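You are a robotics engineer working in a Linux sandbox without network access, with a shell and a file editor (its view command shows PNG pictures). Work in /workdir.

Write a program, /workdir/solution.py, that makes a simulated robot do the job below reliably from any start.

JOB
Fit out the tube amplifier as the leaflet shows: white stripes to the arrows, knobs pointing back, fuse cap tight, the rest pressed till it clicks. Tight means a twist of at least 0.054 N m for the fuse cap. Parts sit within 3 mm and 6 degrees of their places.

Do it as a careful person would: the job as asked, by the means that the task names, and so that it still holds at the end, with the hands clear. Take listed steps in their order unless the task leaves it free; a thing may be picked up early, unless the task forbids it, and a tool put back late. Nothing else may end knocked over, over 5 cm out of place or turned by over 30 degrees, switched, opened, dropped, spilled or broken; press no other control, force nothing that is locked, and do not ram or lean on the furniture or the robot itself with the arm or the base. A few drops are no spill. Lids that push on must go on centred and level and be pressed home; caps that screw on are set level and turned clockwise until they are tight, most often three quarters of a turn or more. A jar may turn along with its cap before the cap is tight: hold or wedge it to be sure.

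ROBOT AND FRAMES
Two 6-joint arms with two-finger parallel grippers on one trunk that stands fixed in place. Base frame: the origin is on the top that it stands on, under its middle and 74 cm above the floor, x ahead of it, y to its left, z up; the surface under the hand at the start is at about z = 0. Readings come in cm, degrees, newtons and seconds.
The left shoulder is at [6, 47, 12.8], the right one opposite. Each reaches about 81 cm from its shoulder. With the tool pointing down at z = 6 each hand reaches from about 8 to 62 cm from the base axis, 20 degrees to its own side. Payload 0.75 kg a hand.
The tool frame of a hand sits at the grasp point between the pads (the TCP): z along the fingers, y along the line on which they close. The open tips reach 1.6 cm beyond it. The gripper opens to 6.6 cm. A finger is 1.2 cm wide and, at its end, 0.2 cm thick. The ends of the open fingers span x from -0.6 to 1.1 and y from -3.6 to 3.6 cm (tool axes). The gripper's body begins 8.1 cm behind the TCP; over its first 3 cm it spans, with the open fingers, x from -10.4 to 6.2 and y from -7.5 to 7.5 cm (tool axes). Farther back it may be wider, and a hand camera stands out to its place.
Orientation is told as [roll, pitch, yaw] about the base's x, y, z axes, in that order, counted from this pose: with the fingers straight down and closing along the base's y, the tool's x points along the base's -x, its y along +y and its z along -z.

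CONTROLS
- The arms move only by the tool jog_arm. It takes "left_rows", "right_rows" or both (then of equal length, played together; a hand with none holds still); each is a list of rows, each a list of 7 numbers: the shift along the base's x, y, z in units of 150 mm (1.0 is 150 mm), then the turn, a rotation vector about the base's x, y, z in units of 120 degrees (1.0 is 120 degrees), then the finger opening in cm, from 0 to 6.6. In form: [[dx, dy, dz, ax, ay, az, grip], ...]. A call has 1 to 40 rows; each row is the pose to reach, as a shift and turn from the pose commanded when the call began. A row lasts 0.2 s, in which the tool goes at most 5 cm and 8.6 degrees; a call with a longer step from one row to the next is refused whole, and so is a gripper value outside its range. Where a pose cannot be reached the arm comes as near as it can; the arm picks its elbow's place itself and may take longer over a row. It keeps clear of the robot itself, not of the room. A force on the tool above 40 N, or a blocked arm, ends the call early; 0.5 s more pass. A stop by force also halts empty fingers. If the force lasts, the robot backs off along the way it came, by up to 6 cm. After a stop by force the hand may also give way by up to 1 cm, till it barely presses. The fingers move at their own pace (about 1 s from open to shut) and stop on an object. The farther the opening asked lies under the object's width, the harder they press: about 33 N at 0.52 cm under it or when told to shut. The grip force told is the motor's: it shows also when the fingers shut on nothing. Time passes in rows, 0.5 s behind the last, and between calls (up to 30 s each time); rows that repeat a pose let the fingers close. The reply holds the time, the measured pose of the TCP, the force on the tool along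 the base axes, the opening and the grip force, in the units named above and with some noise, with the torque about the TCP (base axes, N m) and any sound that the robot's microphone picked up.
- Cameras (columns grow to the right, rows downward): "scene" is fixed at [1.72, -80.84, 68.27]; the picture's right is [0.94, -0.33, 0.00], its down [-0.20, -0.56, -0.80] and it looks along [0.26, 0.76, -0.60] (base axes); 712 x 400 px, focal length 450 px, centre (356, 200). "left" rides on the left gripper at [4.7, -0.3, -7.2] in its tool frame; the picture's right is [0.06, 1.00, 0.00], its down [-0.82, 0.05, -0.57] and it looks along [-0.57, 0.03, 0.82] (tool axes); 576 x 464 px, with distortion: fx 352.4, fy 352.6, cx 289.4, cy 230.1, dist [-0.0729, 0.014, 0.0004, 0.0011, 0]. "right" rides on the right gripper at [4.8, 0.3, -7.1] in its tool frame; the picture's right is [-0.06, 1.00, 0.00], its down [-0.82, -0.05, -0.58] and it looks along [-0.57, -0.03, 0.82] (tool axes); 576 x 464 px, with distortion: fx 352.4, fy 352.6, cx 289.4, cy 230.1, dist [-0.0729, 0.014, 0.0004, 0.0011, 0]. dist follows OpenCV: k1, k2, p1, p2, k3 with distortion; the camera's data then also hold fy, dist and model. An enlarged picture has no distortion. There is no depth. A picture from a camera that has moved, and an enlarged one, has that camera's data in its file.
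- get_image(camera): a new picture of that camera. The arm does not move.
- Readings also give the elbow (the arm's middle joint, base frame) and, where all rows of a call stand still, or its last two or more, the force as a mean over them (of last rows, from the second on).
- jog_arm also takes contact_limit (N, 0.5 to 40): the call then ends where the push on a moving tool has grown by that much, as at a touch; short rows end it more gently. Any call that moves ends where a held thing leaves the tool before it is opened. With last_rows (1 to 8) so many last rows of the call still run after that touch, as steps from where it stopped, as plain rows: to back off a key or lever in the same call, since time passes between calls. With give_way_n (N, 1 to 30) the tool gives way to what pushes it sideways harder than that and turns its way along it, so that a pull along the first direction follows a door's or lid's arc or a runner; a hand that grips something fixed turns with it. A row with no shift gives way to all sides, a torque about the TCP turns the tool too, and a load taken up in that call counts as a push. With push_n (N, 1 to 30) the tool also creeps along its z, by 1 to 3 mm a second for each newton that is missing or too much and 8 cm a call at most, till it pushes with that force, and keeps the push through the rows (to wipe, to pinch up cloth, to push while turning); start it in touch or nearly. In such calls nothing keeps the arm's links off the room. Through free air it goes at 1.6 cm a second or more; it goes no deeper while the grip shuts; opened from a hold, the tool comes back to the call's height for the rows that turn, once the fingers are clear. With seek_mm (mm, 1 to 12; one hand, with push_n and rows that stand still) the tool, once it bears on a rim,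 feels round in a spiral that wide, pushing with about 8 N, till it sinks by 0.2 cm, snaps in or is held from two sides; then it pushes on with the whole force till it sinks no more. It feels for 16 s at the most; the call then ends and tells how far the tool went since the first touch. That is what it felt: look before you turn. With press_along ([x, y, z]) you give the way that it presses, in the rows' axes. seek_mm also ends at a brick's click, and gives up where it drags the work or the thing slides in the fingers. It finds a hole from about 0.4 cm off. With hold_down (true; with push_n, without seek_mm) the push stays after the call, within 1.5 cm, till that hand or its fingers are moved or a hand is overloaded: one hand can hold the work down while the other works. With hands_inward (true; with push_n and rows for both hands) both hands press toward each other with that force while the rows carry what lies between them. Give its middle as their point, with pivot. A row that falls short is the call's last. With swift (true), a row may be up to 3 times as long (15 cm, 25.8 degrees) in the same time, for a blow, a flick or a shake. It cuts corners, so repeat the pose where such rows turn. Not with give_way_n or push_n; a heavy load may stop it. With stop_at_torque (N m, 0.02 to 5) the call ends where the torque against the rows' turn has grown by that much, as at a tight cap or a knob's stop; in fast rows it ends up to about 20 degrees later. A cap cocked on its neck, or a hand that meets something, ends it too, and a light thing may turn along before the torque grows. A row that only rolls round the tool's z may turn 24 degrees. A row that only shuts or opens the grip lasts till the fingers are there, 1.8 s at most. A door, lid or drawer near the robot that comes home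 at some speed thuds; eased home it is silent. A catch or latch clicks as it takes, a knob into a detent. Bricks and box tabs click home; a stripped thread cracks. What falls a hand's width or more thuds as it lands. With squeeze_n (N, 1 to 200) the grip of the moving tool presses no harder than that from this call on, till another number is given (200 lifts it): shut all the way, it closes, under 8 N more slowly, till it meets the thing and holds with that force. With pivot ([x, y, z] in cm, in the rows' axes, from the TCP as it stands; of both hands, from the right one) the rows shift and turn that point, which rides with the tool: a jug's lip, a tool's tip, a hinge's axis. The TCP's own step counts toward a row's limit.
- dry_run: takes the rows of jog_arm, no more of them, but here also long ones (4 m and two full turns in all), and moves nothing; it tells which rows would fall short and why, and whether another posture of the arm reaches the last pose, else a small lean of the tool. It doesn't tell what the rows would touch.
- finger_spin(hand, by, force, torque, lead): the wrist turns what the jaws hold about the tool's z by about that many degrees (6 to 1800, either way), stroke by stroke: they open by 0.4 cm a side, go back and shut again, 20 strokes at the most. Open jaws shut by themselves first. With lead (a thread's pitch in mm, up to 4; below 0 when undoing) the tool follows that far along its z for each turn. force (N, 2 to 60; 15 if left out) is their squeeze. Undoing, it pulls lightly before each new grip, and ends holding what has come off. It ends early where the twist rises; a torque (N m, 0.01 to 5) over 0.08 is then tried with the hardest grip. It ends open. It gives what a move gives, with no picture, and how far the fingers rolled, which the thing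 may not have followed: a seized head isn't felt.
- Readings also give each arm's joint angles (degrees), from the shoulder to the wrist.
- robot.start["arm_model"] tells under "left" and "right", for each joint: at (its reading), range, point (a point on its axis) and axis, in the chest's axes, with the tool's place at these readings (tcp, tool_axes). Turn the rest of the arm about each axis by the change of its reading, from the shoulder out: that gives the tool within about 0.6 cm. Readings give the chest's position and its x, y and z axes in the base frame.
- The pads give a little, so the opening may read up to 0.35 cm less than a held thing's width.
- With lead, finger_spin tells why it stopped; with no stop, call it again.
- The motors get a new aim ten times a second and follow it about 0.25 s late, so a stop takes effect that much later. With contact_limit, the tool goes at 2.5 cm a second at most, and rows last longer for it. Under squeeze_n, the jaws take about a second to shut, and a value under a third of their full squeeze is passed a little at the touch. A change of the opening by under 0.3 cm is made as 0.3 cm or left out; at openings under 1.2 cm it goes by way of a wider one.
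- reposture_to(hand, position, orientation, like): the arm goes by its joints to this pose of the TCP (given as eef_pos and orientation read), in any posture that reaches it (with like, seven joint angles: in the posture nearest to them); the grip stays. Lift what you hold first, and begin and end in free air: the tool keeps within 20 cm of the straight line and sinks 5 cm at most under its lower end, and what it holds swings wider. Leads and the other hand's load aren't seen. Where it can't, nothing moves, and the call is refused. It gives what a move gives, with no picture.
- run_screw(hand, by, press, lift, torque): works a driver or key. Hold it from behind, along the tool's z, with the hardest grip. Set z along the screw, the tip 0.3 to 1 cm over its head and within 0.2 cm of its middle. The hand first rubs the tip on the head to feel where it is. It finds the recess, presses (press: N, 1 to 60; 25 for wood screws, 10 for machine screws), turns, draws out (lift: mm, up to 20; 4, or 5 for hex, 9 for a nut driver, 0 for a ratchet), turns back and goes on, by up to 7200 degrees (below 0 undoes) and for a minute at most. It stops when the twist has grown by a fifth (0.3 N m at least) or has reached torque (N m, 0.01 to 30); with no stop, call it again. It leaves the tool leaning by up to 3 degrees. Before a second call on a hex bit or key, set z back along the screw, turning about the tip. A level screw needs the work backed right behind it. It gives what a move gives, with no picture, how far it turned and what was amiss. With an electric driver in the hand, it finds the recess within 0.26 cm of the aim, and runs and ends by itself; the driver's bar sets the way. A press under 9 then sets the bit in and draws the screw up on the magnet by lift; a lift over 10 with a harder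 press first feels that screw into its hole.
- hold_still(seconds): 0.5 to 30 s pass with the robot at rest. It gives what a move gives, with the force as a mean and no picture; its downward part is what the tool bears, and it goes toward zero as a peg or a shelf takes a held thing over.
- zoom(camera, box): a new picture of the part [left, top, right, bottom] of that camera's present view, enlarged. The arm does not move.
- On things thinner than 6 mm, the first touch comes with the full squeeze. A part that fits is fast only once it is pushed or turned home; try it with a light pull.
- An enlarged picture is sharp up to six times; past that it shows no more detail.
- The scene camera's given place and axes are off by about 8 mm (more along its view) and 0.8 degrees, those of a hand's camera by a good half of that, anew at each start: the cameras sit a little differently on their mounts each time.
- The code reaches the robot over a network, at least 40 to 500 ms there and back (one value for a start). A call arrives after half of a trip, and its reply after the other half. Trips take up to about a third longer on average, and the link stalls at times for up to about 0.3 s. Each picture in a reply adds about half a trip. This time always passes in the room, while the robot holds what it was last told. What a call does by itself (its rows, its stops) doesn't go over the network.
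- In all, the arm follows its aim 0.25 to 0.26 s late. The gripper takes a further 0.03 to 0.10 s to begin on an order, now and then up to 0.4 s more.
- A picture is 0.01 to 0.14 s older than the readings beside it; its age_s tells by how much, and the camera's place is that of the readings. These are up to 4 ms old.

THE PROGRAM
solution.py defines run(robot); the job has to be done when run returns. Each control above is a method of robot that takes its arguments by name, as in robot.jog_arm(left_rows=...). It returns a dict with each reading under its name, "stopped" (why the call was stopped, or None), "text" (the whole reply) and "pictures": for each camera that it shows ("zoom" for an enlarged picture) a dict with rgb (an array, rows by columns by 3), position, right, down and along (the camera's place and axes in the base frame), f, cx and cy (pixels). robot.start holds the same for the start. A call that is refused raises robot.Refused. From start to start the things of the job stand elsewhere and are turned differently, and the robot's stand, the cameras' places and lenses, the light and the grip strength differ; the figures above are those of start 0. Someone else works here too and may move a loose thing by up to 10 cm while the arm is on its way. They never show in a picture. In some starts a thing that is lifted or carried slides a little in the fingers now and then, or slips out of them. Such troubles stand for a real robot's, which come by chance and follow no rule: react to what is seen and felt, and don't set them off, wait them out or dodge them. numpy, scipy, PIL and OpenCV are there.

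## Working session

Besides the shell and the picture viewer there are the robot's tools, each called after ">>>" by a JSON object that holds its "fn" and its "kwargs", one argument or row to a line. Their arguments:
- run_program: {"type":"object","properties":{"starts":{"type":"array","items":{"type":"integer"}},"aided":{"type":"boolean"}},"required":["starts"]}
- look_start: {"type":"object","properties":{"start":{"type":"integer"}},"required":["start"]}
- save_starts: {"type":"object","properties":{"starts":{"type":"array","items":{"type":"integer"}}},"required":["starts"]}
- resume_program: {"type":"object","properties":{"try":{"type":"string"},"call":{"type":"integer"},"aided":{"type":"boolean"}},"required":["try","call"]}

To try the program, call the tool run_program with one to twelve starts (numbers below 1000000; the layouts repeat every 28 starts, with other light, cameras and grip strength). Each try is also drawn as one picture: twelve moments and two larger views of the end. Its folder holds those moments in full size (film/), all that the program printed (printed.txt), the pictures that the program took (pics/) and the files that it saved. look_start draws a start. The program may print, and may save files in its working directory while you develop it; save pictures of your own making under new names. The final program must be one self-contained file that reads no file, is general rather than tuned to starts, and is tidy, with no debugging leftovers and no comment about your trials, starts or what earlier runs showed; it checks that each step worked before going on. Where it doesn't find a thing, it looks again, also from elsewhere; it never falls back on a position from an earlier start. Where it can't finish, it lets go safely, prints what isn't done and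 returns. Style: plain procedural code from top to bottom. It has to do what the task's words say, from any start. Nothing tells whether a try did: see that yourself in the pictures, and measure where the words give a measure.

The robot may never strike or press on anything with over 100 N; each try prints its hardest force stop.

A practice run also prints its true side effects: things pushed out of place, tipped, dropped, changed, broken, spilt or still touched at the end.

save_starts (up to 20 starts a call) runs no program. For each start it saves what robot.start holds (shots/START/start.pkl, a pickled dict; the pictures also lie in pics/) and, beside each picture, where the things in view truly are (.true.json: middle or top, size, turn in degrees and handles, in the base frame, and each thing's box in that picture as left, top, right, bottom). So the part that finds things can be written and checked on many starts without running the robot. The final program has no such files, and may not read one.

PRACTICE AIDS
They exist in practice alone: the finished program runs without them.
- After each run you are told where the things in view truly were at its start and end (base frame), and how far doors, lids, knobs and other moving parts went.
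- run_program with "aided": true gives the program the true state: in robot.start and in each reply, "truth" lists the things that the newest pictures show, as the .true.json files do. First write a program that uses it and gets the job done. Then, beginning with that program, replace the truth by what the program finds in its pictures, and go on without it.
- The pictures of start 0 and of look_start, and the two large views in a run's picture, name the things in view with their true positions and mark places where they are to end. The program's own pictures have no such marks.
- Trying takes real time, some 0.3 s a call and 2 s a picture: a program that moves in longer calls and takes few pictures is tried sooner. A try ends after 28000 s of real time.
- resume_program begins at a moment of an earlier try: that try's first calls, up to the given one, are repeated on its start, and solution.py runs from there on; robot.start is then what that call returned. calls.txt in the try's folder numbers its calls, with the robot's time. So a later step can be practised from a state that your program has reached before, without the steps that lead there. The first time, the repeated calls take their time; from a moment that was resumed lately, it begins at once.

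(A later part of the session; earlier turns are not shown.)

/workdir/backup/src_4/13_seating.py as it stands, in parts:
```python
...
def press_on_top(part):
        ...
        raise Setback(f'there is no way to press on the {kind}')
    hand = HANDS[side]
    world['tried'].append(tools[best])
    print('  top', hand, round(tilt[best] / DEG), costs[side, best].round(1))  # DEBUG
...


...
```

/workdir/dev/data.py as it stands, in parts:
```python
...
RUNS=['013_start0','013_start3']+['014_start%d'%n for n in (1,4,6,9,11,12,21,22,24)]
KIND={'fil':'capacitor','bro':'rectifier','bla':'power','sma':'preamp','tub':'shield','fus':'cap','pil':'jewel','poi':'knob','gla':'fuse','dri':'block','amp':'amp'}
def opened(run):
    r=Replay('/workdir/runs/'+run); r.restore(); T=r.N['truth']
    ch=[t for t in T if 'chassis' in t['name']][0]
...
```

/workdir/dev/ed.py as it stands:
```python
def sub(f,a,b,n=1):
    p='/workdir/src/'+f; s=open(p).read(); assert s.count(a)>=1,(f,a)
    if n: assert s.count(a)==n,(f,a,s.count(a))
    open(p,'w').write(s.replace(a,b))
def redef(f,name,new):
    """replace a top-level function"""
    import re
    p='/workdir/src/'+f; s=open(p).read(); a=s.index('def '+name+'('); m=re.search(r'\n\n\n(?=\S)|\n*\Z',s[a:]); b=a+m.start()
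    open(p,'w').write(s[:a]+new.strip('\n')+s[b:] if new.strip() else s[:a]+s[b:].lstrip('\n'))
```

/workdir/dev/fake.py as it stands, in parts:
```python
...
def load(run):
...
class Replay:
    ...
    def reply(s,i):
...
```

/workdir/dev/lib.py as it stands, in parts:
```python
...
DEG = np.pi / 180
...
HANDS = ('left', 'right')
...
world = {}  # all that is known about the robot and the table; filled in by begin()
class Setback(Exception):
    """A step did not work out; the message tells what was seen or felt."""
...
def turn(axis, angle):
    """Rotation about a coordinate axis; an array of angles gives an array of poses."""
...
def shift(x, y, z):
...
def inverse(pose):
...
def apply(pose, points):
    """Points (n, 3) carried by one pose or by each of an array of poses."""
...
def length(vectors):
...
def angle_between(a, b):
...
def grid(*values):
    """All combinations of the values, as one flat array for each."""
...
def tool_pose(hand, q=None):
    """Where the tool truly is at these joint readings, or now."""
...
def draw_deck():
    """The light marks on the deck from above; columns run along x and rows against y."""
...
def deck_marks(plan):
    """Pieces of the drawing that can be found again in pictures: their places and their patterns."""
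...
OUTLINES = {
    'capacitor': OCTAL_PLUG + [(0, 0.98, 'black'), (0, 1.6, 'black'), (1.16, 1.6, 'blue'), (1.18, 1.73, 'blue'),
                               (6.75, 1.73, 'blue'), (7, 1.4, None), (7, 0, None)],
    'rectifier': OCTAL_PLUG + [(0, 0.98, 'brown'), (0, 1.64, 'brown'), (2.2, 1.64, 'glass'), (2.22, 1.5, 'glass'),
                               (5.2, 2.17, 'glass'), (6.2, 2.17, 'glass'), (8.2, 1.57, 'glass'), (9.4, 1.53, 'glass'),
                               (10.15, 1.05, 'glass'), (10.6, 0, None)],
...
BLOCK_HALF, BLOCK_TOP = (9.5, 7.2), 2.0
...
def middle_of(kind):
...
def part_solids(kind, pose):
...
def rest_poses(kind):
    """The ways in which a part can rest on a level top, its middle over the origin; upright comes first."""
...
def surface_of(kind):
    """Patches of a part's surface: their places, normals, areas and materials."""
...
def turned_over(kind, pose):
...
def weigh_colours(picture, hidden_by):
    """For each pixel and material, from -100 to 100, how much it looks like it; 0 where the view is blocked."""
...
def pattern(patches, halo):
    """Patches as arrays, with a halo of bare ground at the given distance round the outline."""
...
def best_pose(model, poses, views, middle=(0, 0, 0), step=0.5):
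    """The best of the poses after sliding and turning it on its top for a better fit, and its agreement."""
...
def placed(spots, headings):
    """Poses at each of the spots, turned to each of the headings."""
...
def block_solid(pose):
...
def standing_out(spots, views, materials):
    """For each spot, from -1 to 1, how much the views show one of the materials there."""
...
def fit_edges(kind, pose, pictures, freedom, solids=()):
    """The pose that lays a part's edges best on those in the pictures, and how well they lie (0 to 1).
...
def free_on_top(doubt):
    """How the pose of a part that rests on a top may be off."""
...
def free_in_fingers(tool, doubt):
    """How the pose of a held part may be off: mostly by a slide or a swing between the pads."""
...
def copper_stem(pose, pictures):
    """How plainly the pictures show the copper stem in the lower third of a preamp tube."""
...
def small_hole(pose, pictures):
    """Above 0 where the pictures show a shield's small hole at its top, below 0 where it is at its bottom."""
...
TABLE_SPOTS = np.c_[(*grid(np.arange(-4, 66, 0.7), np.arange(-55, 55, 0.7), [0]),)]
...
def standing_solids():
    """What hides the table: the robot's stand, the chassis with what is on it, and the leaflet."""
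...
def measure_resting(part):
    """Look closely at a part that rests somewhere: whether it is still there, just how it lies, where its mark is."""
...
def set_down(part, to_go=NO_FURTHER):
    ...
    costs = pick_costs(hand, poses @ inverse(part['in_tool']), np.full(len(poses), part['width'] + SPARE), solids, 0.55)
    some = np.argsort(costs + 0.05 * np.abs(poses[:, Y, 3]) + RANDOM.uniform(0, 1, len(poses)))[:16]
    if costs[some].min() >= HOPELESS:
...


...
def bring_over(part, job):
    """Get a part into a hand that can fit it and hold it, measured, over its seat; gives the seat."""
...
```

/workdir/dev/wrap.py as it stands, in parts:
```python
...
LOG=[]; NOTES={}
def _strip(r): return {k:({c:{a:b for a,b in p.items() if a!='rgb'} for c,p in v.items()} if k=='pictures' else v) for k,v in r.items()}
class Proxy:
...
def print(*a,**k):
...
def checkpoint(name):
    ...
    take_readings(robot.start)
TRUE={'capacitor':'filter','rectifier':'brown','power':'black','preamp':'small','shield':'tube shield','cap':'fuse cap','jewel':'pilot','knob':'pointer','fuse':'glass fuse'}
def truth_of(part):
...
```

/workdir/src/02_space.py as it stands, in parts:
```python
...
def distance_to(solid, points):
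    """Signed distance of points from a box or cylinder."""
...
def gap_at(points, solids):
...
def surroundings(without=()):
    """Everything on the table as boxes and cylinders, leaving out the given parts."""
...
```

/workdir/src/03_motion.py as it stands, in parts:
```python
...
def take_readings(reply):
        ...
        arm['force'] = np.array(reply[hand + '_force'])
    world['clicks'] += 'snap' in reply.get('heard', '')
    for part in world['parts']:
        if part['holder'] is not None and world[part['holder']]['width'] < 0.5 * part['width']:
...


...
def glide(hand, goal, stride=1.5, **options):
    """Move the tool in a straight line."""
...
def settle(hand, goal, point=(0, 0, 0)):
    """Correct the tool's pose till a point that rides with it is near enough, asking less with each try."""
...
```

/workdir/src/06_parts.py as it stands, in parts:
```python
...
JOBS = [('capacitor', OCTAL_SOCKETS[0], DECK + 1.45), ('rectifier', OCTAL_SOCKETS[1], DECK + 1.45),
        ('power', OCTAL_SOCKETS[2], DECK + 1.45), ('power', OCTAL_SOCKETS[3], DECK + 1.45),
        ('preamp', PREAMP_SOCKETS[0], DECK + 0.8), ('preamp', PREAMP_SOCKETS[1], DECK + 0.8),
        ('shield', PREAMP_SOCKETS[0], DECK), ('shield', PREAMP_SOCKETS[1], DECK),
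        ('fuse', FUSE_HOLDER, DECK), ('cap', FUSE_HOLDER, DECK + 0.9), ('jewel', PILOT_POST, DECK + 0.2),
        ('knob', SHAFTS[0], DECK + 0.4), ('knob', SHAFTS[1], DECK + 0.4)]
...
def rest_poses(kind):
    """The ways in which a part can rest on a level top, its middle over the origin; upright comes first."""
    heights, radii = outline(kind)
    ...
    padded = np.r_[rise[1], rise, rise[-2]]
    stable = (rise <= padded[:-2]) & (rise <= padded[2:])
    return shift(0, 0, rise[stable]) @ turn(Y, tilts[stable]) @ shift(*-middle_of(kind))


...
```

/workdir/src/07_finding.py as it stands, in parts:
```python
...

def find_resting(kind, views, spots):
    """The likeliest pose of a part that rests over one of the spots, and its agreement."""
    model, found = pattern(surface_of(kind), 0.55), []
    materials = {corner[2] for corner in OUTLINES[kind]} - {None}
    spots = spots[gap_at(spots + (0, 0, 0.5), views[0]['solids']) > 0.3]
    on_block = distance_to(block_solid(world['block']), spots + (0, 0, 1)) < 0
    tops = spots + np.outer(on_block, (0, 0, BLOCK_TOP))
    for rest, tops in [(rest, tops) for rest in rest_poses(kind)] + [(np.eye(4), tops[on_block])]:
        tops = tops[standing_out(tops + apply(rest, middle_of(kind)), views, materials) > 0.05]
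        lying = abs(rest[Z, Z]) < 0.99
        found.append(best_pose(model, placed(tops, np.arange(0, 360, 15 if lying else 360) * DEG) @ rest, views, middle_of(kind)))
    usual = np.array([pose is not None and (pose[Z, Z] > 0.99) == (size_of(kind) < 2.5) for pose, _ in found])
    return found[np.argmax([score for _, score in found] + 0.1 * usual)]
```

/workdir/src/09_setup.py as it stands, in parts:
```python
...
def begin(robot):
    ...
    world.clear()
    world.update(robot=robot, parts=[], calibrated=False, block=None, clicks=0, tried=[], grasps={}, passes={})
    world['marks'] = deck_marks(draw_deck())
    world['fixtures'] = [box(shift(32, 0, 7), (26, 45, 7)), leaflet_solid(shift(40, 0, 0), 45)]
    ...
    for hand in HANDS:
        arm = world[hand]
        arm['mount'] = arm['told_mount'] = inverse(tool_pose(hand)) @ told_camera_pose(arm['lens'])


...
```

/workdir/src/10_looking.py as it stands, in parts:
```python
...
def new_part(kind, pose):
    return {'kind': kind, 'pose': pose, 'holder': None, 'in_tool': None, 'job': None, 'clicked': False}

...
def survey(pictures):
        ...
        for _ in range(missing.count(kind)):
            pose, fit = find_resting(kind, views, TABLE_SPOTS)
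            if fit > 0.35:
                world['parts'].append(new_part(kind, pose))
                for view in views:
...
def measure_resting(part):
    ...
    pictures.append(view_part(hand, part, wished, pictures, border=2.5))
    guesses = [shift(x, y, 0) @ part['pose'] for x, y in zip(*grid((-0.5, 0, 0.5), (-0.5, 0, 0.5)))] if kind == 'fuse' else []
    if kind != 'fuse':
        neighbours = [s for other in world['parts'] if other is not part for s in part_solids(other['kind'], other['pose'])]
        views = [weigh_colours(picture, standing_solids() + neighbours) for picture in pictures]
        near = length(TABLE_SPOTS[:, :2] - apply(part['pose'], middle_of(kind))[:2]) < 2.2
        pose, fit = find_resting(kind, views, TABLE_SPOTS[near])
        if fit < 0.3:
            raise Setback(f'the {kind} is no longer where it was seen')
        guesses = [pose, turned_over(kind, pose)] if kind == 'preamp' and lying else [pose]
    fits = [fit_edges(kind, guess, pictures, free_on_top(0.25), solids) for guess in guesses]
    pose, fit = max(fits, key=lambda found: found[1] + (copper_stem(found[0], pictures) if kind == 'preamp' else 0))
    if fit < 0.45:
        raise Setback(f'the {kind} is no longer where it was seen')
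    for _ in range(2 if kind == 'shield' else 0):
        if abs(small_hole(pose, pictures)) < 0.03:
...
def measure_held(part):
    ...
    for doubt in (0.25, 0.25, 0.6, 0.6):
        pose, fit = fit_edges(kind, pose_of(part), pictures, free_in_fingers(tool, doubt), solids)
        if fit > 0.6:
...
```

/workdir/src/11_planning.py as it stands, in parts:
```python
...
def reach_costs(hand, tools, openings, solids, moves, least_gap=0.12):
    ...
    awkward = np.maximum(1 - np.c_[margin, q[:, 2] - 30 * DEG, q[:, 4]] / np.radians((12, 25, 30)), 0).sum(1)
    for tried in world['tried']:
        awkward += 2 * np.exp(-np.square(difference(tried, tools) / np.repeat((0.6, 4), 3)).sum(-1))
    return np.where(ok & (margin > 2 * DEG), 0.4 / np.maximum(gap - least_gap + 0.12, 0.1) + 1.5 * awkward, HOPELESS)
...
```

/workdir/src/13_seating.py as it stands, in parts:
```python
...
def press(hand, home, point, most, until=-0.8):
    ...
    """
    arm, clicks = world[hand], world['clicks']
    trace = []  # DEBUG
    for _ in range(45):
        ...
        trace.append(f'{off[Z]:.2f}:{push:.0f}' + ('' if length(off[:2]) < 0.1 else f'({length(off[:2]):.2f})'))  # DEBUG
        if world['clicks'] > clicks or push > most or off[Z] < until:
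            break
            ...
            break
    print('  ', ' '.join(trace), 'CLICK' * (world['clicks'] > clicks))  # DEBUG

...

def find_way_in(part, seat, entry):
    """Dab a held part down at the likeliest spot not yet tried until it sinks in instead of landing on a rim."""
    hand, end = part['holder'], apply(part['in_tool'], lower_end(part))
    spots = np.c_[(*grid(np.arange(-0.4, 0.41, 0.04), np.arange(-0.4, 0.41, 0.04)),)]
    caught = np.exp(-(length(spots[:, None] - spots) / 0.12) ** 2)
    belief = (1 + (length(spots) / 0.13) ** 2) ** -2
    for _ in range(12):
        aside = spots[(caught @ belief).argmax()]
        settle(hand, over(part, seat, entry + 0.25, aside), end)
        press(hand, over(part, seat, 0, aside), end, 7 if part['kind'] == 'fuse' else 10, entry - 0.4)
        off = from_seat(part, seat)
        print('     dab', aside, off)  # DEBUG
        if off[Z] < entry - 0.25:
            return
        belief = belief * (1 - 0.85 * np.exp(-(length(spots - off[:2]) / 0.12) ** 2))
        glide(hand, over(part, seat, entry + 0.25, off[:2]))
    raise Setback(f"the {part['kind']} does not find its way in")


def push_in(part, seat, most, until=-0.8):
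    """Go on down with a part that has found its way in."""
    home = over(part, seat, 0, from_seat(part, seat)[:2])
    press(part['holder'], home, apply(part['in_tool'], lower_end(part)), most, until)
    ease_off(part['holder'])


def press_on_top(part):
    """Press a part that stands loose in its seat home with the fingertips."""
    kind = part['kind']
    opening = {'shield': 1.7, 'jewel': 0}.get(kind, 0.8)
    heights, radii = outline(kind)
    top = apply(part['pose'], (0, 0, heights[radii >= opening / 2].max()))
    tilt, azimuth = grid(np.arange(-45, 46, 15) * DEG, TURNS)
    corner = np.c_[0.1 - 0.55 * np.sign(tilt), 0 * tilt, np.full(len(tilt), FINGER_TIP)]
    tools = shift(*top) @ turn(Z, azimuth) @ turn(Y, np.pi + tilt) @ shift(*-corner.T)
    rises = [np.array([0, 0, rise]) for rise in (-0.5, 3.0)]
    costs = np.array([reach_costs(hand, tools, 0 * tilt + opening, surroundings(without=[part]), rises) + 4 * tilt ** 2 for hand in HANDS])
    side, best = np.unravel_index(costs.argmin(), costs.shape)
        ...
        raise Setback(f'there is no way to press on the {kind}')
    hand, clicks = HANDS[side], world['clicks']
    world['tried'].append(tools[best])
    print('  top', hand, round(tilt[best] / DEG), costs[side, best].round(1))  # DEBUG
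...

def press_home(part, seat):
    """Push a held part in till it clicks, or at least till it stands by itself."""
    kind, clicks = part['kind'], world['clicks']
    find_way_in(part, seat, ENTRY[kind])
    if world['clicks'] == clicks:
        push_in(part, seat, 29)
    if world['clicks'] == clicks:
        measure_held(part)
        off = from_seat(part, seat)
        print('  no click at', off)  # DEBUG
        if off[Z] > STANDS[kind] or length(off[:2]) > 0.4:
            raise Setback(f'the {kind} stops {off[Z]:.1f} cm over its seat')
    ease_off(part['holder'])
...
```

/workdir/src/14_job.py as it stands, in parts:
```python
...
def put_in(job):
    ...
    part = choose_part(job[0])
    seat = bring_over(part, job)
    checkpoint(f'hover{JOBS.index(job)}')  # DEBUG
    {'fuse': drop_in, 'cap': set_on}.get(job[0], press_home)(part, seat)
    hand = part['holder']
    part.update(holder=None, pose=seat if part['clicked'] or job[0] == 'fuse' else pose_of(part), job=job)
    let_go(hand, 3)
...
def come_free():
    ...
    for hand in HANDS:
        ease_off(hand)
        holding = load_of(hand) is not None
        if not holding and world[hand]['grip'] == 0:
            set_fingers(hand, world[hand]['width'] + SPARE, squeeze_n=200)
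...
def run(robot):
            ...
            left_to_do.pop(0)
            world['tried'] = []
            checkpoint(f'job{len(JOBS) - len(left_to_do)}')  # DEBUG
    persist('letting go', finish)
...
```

```bash
cd /workdir/dev; cat > ep.py <<'E'
from data import *
import glob,copy
TRUE={'capacitor':'filter','rectifier':'brown','power':'black','preamp':'small','shield':'tube shield','cap':'fuse cap','jewel':'pilot','knob':'pointer','fuse':'glass fuse'}
def episodes(runs,name,kinds=None,want=None):
    """yields (tag, episode, part, pictures, truth(pose)) with the world set as at the episode's start"""
    for run in sorted(f for p in runs.split() for f in glob.glob('/workdir/runs/'+p)):
        if not glob.glob(run+'/episodes.pkl'): continue
        r=Replay(run); ch=[t for e in r.LOG if isinstance(e[2],dict) for t in e[2].get('truth') or [] if 'chassis' in t['name']]
        for e in pickle.load(open(run+'/episodes.pkl','rb')):
            if e['name']!=name: continue
            W=copy.deepcopy(e['state'][0]); part=W['parts'][e['index'][0]] if e['index'] else None
            if kinds and part['kind'] not in kinds or want and not want(e): continue
            world.clear(); world.update(W); world.update(robot=r,marks=deck_marks(draw_deck()),passes={},grasps={})
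            for h in HANDS: world[h]['lens']['rgb']=np.zeros((464,576,3),np.uint8)
            P=[dict(p,rgb=cv2.imread(r.F[p['call']])[:,:,::-1].copy()) for p in e['pictures']]
            def truth(kind,pose):
                if not ch: return None
                M=world['chassis']@shift(-.1,.3,0)@inverse(shift(*ch[0]['centre'][:2],0)@turn(Z,ch[0]['yaw']*DEG)); mid=apply(pose,middle_of(kind))
                c=[t for x in r.LOG[e['call']+1:e['end']+1] if isinstance(x[2],dict) for t in x[2].get('truth') or [] if t['name'].startswith(TRUE[kind])]
                if not c: return None
                t=min(c,key=lambda t:length(apply(M,t['centre'])-mid)); ax=(M@turn(Z,t['yaw']*DEG)@turn(Y,t['tilt']*DEG))[:3,2]
                return (apply(M,t['centre'])-mid).round(2),t['tilt'],round(angle_between(ax,pose[:3,2])/DEG)
            yield run.split('/')[-1].replace('_start','/')+':'+str(e['call']),e,part,P,truth
E
cat > t56.py <<'E'
from ep import *
def options(kind, views, spots):
    model, found = pattern(surface_of(kind), 0.55), []
    materials = {corner[2] for corner in OUTLINES[kind]} - {None}
    spots = spots[gap_at(spots + (0, 0, 0.5), views[0]['solids']) > 0.3]
    on_block = distance_to(block_solid(world['block']), spots + (0, 0, 1)) < 0
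    tops = spots + np.outer(on_block, (0, 0, BLOCK_TOP))
    for rest, tops in [(rest, tops) for rest in rest_poses(kind)] + [(np.eye(4), tops[on_block])]:
        tops = tops[standing_out(tops + apply(rest, middle_of(kind)), views, materials) > 0.05]
        lying = abs(rest[Z, Z]) < 0.99
        found.append(best_pose(model, placed(tops, np.arange(0, 360, 15 if lying else 360) * DEG) @ rest, views, middle_of(kind)))
    return found
for tag,e,part,P,truth in episodes(sys.argv[1],'measure_resting',sys.argv[2].split()):
    kind=part['kind']; P=P[:2]
    if len(P)<2: continue
    nb=[s for o in world['parts'] if o is not part for s in part_solids(o['kind'],o['pose'])]
    views=[weigh_colours(p,standing_solids()+nb) for p in P]; near=length(TABLE_SPOTS[:,:2]-apply(part['pose'],middle_of(kind))[:2])<2.2
    out=[]
    for pose,c in options(kind,views,TABLE_SPOTS[near]):
        if pose is None: continue
        p2,f=fit_edges(kind,pose,P,free_on_top(.25),surroundings([part])); out.append(f'{np.arccos(pose[2,2])/DEG:.0f}:{c:.2f}/{f:.2f}')
    print(tag,kind,'true',(truth(kind,part['pose']) or [0,0])[1],'was',round(np.arccos(part['pose'][2,2])/DEG),' '.join(out))
E
OMP_NUM_THREADS=1 python3 t56.py '038*' 'jewel cap knob preamp'
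```

```text
038/28:514 preamp true 90 was 90 90:0.71/0.75
038/28:559 preamp true 90 was 90 0:0.36/0.38 90:0.69/0.69 180:0.33/0.41
038/28:617 preamp true 90 was 90 0:0.34/0.36 90:0.71/0.68 180:0.30/0.40
038/28:912 cap true 0 was 0 0:0.70/0.78 90:0.64/0.55 174:0.70/0.73
038/28:954 cap true 0 was 0 0:0.66/0.75 90:0.58/0.50 174:0.70/0.74
038/28:1154 jewel true 0 was 0 0:0.77/0.86 90:0.79/0.52 122:0.88/0.50 139:0.84/0.52 180:0.26/0.45
038/28:1431 jewel true 135 was 0 0:-0.09/0.60 90:0.14/0.51 122:0.43/0.55 139:0.60/0.53 180:0.48/0.53
038/28:1529 knob true 0 was 0 0:0.63/0.83 106:0.55/0.54 128:0.49/0.49 180:0.37/0.43
038/28:1594 knob true 0 was 0 0:0.56/0.85 106:0.53/0.57 128:0.53/0.49 180:0.35/0.46
038/31:445 preamp true 90 was 90 0:0.38/0.38 90:0.75/0.71 180:0.34/0.39
038/31:497 preamp true 90 was 90 0:0.26/0.38 90:0.57/0.68 180:0.24/0.42
038/31:753 cap true 0 was 0 0:0.56/0.77 90:0.51/0.58 174:0.62/0.76
038/31:990 jewel true 0 was 0 0:0.74/0.85 90:0.81/0.57 122:0.71/0.47 139:0.80/0.42 180:0.28/0.40
038/31:1037 knob true 0 was 0 0:0.69/0.82 106:0.65/0.52 128:0.61/0.51 180:0.43/0.45
038/31:1104 knob true 0 was 0 0:0.49/0.86 106:0.58/0.51 128:0.52/0.53 180:0.38/0.43
038/34:511 preamp true 90 was 90 0:0.42/0.38 90:0.76/0.75 180:0.41/0.43
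038/34:660 preamp true 90 was 90 0:0.33/0.35 90:0.75/0.75 180:0.30/0.36
038/34:728 preamp true 90 was 90 0:0.33/0.34 90:0.74/0.75 180:0.30/0.37
038/34:793 preamp true 90 was 90 0:0.33/0.34 90:0.75/0.76 180:0.29/0.36
038/34:859 preamp true 90 was 90 0:0.33/0.35 90:0.75/0.76 180:0.27/0.39
038/39:467 preamp true 0 was 180 0:0.47/0.50 90:0.36/0.41 180:0.46/0.52 0:0.54/0.75
038/39:731 preamp true 90 was 90 0:0.30/0.44 90:0.75/0.74 180:0.28/0.43
038/39:978 preamp true 0 was 90 0:0.36/0.27 90:0.53/0.35 180:0.37/0.26
```

```bash
cd /workdir/dev; cat > t57.py <<'E'
from ep import *
for tag,e,part,P,truth in episodes(sys.argv[1],'measure_held',['preamp','shield']):
    if len(P)<3 or e['error']: continue
    kind=part['kind']; h=part['holder']; tool=tool_pose(h,P[2]['q'])
    for p in P: p['pose']=tool@inverse(tool_pose(h,p['stance'][h][0]))@p['pose']
    pose=tool@e['after'][e['index'][0]]['in_tool']; out=[]
    for g in (pose,turned_over(kind,pose)):
        g,f=fit_edges(kind,g,P,free_in_fingers(tool,.25),surroundings())
        out.append(f'{f:.2f} '+(str(np.array([copper_stem(g,[p]) for p in P])) if kind=='preamp' else f'{small_hole(g,P):.2f}'))
    print(tag,kind,truth(kind,pose)[2],' | '.join(out))
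E
OMP_NUM_THREADS=1 python3 t57.py '038*'
```

```text
038/28:535 preamp 1 0.74 [0.02 0.11 0.06] | 0.67 [0.01 0.01 0.01]
038/28:637 preamp 70 0.74 [0.09 0.   0.07] | 0.71 [0.01 0.01 0.  ]
038/28:668 preamp 1 0.70 [0.04 0.06 0.01] | 0.64 [0.01 0.02 0.01]
038/28:717 shield 1 0.75 0.11 | 0.75 -0.11
038/28:777 shield 82 0.69 0.34 | 0.69 -0.34
038/28:812 shield 0 0.70 0.12 | 0.70 -0.12
038/31:468 preamp 1 0.69 [0.03 0.05 0.08] | 0.62 [0.01 0.01 0.  ]
038/31:520 preamp 1 0.69 [0.08 0.1  0.09] | 0.65 [0.01 0.01 0.  ]
038/31:563 shield 1 0.67 0.12 | 0.67 -0.12
038/31:623 shield 90 0.73 0.12 | 0.73 -0.12
038/31:654 shield 1 0.63 0.12 | 0.63 -0.12
038/34:534 preamp 98 0.68 [0.01 0.02 0.15] | 0.69 [0.01 0.04 0.  ]
038/34:562 preamp 1 0.67 [0.21 0.09 0.01] | 0.65 [0.   0.01 0.01]
038/34:588 preamp 2 0.68 [0.2  0.11 0.01] | 0.64 [0.   0.02 0.01]
038/39:490 preamp 163 0.71 [0.   0.03 0.02] | 0.72 [0.09 0.02 0.  ]
038/39:518 preamp 177 0.63 [0.   0.   0.01] | 0.70 [0.15 0.07 0.13]
038/39:543 preamp 179 0.70 [0.02 0.   0.  ] | 0.72 [0.2  0.   0.19]
038/39:753 preamp 100 0.75 [0.04 0.03 0.11] | 0.70 [0.01 0.02 0.04]
038/39:782 preamp 4 0.73 [0.06 0.1  0.  ] | 0.71 [0.   0.01 0.04]
038/39:851 preamp 23 0.70 [0.1  0.1  0.01] | 0.68 [0.01 0.   0.02]
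038/39:869 preamp 12 0.79 [0.05 0.09 0.01] | 0.73 [0.   0.03 0.  ]
```

```bash
cd /workdir/dev; cp -r ../src ../backup/src_5; python3 - <<'E'
from ed import *
sub('03_motion.py',"    world['clicks'] += 'snap' in reply.get('heard', '')\n","""    heard = reply.get('heard', '')
    if 'snap' in heard or 'pop' in heard:  # a part that has snapped in pops when it comes out again
        world['clicked'] = heard.rfind('snap') > heard.rfind('pop')
""")
sub('09_setup.py',"clicks=0","clicked=False")
sub('10_looking.py',", 'job': None, 'clicked': False}",", 'job': None}")
sub('11_planning.py',"""    for tried in world['tried']:
        awkward += 2 * np.exp(""","""    for count, tried in enumerate(world['tried'], 1):
        awkward += 2 * count * np.exp(""")
sub('06_parts.py',"""    stable = (rise <= padded[:-2]) & (rise <= padded[2:])
""","""    stable = (rise <= padded[:-2]) & (rise <= padded[2:]) & ((heights[0] >= 0) | (np.sin(tilts) > 0.5))
""")
sub('06_parts.py',"its middle over the origin; upright comes first.","its middle over the origin; one with pins can only lie.")
redef('07_finding.py','find_resting','''
def find_resting(kind, views, spots):
    """For each way in which a part can rest over one of the spots, its likeliest pose and that pose's agreement."""
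    model, found = pattern(surface_of(kind), 0.55), []
    materials = {corner[2] for corner in OUTLINES[kind]} - {None}
    spots = spots[gap_at(spots + (0, 0, 0.5), views[0]['solids']) > 0.3]
    on_block = distance_to(block_solid(world['block']), spots + (0, 0, 1)) < 0
    tops = spots + np.outer(on_block, (0, 0, BLOCK_TOP))
    for rest, tops in [(rest, tops) for rest in rest_poses(kind)] + [(np.eye(4), tops[on_block])]:
        tops = tops[standing_out(tops + apply(rest, middle_of(kind)), views, materials) > 0.05]
        lying = abs(rest[Z, Z]) < 0.99
        found.append(best_pose(model, placed(tops, np.arange(0, 360, 15 if lying else 360) * DEG) @ rest, views, middle_of(kind)))
    return [(pose, fit) for pose, fit in found if pose is not None]


def usual(kind, pose):
    """Whether a part rests as such parts mostly do: the short ones upright, the long ones lying."""
    return (pose[Z, Z] > 0.99) == (kind in ('cap', 'jewel', 'knob'))
''')
sub('10_looking.py',"""            pose, fit = find_resting(kind, views, TABLE_SPOTS)
            if fit > 0.35:
""","""            found = [(pose, fit) for pose, fit in find_resting(kind, views, TABLE_SPOTS) if fit > 0.35]
            if found:
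                pose = max(found, key=lambda one: one[1] + 0.1 * usual(kind, one[0]))[0]
""")
s=open('/workdir/src/08_fitting.py').read()
open('/workdir/src/08_fitting.py','w').write(s.rstrip('\n')+'''


def fit_either_way(kind, pose, pictures, freedom, solids):
    """Like fit_edges, but a part whose ends look alike is also tried the other way round."""
    if kind not in ('preamp', 'shield'):
        return fit_edges(kind, pose, pictures, freedom, solids)
    end_sign = copper_stem if kind == 'preamp' else small_hole
    fits = [fit_edges(kind, guess, pictures, freedom, solids) for guess in (pose, turned_over(kind, pose))]
    return fits[np.argmax([0.5 * fit + end_sign(pose, pictures) for pose, fit in fits] + np.array([0.02, 0]))]


''')
sub('10_looking.py',"""    guesses = [shift(x, y, 0) @ part['pose'] for x, y in zip(*grid((-0.5, 0, 0.5), (-0.5, 0, 0.5)))] if kind == 'fuse' else []
    if kind != 'fuse':
""","""    guesses = [(shift(x, y, 0) @ part['pose'], 1) for x, y in zip(*grid((-0.5, 0, 0.5), (-0.5, 0, 0.5)))]
    if kind != 'fuse':
""")
sub('10_looking.py',"""        pose, fit = find_resting(kind, views, TABLE_SPOTS[near])
        if fit < 0.3:
            raise Setback(f'the {kind} is no longer where it was seen')
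        guesses = [pose, turned_over(kind, pose)] if kind == 'preamp' and lying else [pose]
    fits = [fit_edges(kind, guess, pictures, free_on_top(0.25), solids) for guess in guesses]
    pose, fit = max(fits, key=lambda found: found[1] + (copper_stem(found[0], pictures) if kind == 'preamp' else 0))
    if fit < 0.45:
        raise Setback(f'the {kind} is no longer where it was seen')
""","""        guesses = find_resting(kind, views, TABLE_SPOTS[near])
    fits = [(*fit_either_way(kind, guess, pictures, free_on_top(0.25), solids), colour) for guess, colour in guesses if colour > 0.3]
    pose, fit, _ = max(fits, key=lambda one: one[1] + 0.4 * one[2] + 0.08 * usual(kind, one[0]), default=(None, 0, 0))
    if fit < 0.45:
        raise Setback(f'the {kind} is no longer where it was seen')
    lying, ends = abs(pose[Z, Z]) < 0.9, np.array([pose[:3, Z], -pose[:3, Z]])
""")
sub('10_looking.py',"pose, fit = fit_edges(kind, pose_of(part), pictures, free_in_fingers(tool, doubt), solids)","pose, fit = fit_either_way(kind, pose_of(part), pictures, free_in_fingers(tool, doubt), solids)")

sub('13_seating.py',"    arm, clicks = world[hand], world['clicks']\n","    arm = world[hand]\n")
sub('13_seating.py',"if world['clicks'] > clicks or push > most","if world['clicked'] or push > most")
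sub('13_seating.py',"'CLICK' * (world['clicks'] > clicks)","'CLICK' * world['clicked']")
redef('13_seating.py','find_way_in','''
def find_way_in(part, seat, entry):
    """Dab a held part down at the likeliest spots not yet tried; tells whether it sinks in instead of landing on a rim."""
    hand, end = part['holder'], apply(part['in_tool'], lower_end(part))
    spots = np.c_[(*grid(np.arange(-0.4, 0.41, 0.04), np.arange(-0.4, 0.41, 0.04)),)]
    caught = np.exp(-(length(spots[:, None] - spots) / 0.12) ** 2)
    belief = (1 + (length(spots) / 0.13) ** 2) ** -2
    for miss in world['misses']:
        belief *= 1 - 0.5 * np.exp(-(length(spots - miss) / 0.12) ** 2)
    for _ in range(3):
        aside = spots[(caught @ belief).argmax()]
        settle(hand, over(part, seat, entry + 0.25, aside), end)
        press(hand, over(part, seat, 0, aside), end, 7, entry - 0.4)
        off = from_seat(part, seat)
        print('     dab', aside, off)  # DEBUG
        if off[Z] < entry - 0.25:
            return True
        ease_off(hand)
        if from_seat(part, seat)[Z] < entry - 0.25:
            return True
        world['misses'].append(off[:2])
        belief *= 1 - 0.85 * np.exp(-(length(spots - off[:2]) / 0.12) ** 2)
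        glide(hand, over(part, seat, entry + 0.25, off[:2]))
    return False


def enter(part, job):
    """Bring a part over its seat and into the seat's mouth, measuring it anew after a few misses; gives the seat."""
    mouths = (ENTRY['cap'], NECK_TOP) if job[0] == 'cap' else (ENTRY[job[0]],)
    for _ in range(4):
        seat = bring_over(part, job)
        checkpoint(f'hover{JOBS.index(job)}')  # DEBUG
        if all(find_way_in(part, seat, entry) for entry in mouths):
            return seat
        glide(part['holder'], over(part, seat, mouths[0] + HOVER, from_seat(part, seat)[:2]), stride=0.8)
    raise Setback(f'the {job[0]} does not find its way in')
''')
sub('13_seating.py',"    hand, clicks = HANDS[side], world['clicks']\n","    hand = HANDS[side]\n")
sub('13_seating.py',"""    ease_off(hand)
    part['clicked'] = world['clicks'] > clicks
""","""    ease_off(hand)
""")
redef('13_seating.py','press_home','''
def press_home(part, seat):
    """Push a held part in till it clicks, or at least till it stands by itself."""
    kind = part['kind']
    push_in(part, seat, 29)
    if not world['clicked']:
        measure_held(part)
        off = from_seat(part, seat)
        print('  no click at', off)  # DEBUG
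        if off[Z] > STANDS[kind] or length(off[:2]) > 0.4 or pose_of(part)[Z, Z] < 0.95:
            raise Setback(f'the {kind} stops {length(off):.1f} cm from its seat')
''')
redef('13_seating.py','drop_in','''
def lower_in(part, seat):
    """Lower the fuse into its holder, or the cap onto the holder's neck."""
    until, highest = (0.15, 0.8) if part['kind'] == 'fuse' else (THREAD_START - 0.1, THREAD_START + 0.3)
    push_in(part, seat, 5.5, until)
    if from_seat(part, seat)[Z] > highest:
        raise Setback(f"the {part['kind']} sticks on its way in")
''')
redef('13_seating.py','set_on','')
sub('14_job.py',"""    seat = bring_over(part, job)
    checkpoint(f'hover{JOBS.index(job)}')  # DEBUG
    {'fuse': drop_in, 'cap': set_on}.get(job[0], press_home)(part, seat)
""","""    seat = enter(part, job)
    (press_home if job[0] in STANDS else lower_in)(part, seat)
""")
sub('14_job.py',"part['clicked']","world['clicked']",0)
sub('14_job.py',"            world['tried'] = []\n","            world.update(clicked=False, tried=[], misses=[])\n")
sub('09_setup.py',"tried=[], grasps={}, passes={})\n    world['marks'] = deck_marks(draw_deck())","tried=[], misses=[])\n    world.update(grasps={}, passes={}, marks=deck_marks(draw_deck()))")
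E
cd ..; dev/build.sh -; grep -n "clicks" src/*.py; sed -n '/^def measure_resting/,/^def measure_held/p' src/10_looking.py
```

```text
2362 solution.py
src/13_seating.py:121:    """Push a held part in till it clicks, or at least till it stands by itself."""
def measure_resting(part):
    """Look closely at a part that rests somewhere: whether it is still there, just how it lies, where its mark is."""
    kind, solids, hand = part['kind'], surroundings(without=[part]), nearest_hand(part)
    lying = abs(part['pose'][Z, Z]) < 0.9
    pictures = [view_part(hand, part, ring_of_directions(0 if lying else 35 * DEG), border=2.5)]
    ends = np.array([part['pose'][:3, Z], -part['pose'][:3, Z]])
    wished = unit(ends + (0, 0, 1)) if kind == 'shield' and lying else ring_of_directions(45 * DEG)
    pictures.append(view_part(hand, part, wished, pictures, border=2.5))
    guesses = [(shift(x, y, 0) @ part['pose'], 1) for x, y in zip(*grid((-0.5, 0, 0.5), (-0.5, 0, 0.5)))]
    if kind != 'fuse':
        neighbours = [s for other in world['parts'] if other is not part for s in part_solids(other['kind'], other['pose'])]
        views = [weigh_colours(picture, standing_solids() + neighbours) for picture in pictures]
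        near = length(TABLE_SPOTS[:, :2] - apply(part['pose'], middle_of(kind))[:2]) < 2.2
        guesses = find_resting(kind, views, TABLE_SPOTS[near])
    fits = [(*fit_either_way(kind, guess, pictures, free_on_top(0.25), solids), colour) for guess, colour in guesses if colour > 0.3]
    pose, fit, _ = max(fits, key=lambda one: one[1] + 0.4 * one[2] + 0.08 * usual(kind, one[0]), default=(None, 0, 0))
    if fit < 0.45:
        raise Setback(f'the {kind} is no longer where it was seen')
    lying, ends = abs(pose[Z, Z]) < 0.9, np.array([pose[:3, Z], -pose[:3, Z]])
    for _ in range(2 if kind == 'shield' else 0):
        if abs(small_hole(pose, pictures)) < 0.03:
            pictures.append(view_part(hand, part, unit(ends + (0, 0, 0.7)), border=2.5))
    if kind == 'shield' and small_hole(pose, pictures) < 0:
        pose = turned_over(kind, pose)
    part['pose'] = pose
    print('  rest fit', round(fit, 2), truth_of(part))  # DEBUG
    for _ in range(3 if kind in MARKS else 0):
        angle = find_mark(kind, pose, pictures, solids)
        if angle is not None:
            part['pose'] = pose @ turn(Z, angle)
            break
        pictures.append(view_part(hand, part, unit(np.outer((-1, 1), pose[:3, Y]) + (0, 0, 0.8)) if lying else ring_of_directions(55 * DEG), pictures))


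def measure_held(part):
```

```bash
cd /workdir/dev; python3 - <<'E'
from ed import *
sub('06_parts.py',"((heights[0] >= 0) | (np.sin(tilts) > 0.5))","((radii.max() > 0.22 * np.ptp(heights)) | (np.sin(tilts) > 0.5))")
sub('06_parts.py',"one with pins can only lie.","a slender one can only lie.")
sub('07_finding.py',"(pose[Z, Z] > 0.99) ==","(pose[..., Z, Z] > 0.99) ==")
sub('12_handling.py',"""    some = np.argsort(costs + 0.05 * np.abs""","""    costs += 4 * ~usual(kind, poses)
    some = np.argsort(costs + 0.05 * np.abs""")
E
cd ..; dev/build.sh -; cd dev; cat > t58.py <<'E'
from ep import *
import lib
for tag,e,part,P,truth in episodes(sys.argv[1],'measure_resting',sys.argv[2].split() or None):
    Q=list(P)
    def vp(*a,**k):
        if not Q: raise Setback('more pictures wanted')
        return Q.pop(0)
    lib.view_part=vp; lib.nearest_hand=lambda p:'left'; lib.print=lambda *a:out.append(a[1]); out=[]
    try: measure_resting(part); print(tag,part['kind'],out,truth(part['kind'],part['pose']))
    except Setback as x: print(tag,x)
E
OMP_NUM_THREADS=1 python3 t58.py '038_start28 038_start39' 'jewel preamp shield cap fuse'
```

```text
2363 solution.py
038/28:514 preamp [np.float32(0.75)] (array([ 0.38,  0.12, -0.01]), 90, 0)
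038/28:559 preamp [np.float32(0.73)] (array([ 0.27, -0.08, -0.01]), 90, 1)
038/28:617 preamp [np.float32(0.73)] (array([ 0.3 , -0.07,  0.09]), 90, 90)
038/28:696 shield [np.float32(0.74)] (array([-0.2,  0.1, -0. ]), 90, 1)
038/28:752 shield [np.float32(0.71)] (array([-0.2 ,  0.1 , -0.04]), 90, 1)
038/28:850 fuse [np.float32(0.79)] (array([0.28, 0.09, 0.04]), 0, 0)
038/28:912 cap [np.float32(0.78)] (array([-0.13,  0.17,  0.03]), 0, 1)
038/28:954 cap [np.float32(0.75)] (array([-0.01,  0.14,  0.01]), 0, 0)
038/28:1154 jewel [np.float32(0.86)] (array([ 0.09,  0.25, -0.03]), 0, 0)
038/28:1431 jewel [np.float32(0.57)] (array([0.19, 0.14, 0.01]), 135, 80)
038/39:467 preamp [np.float32(0.76)] (array([ 0.01, -0.11,  0.06]), 0, 0)
038/39:731 preamp [np.float32(0.74)] (array([-0.01, -0.22, -0.08]), 90, 1)
038/39:978 the preamp is no longer where it was seen
```

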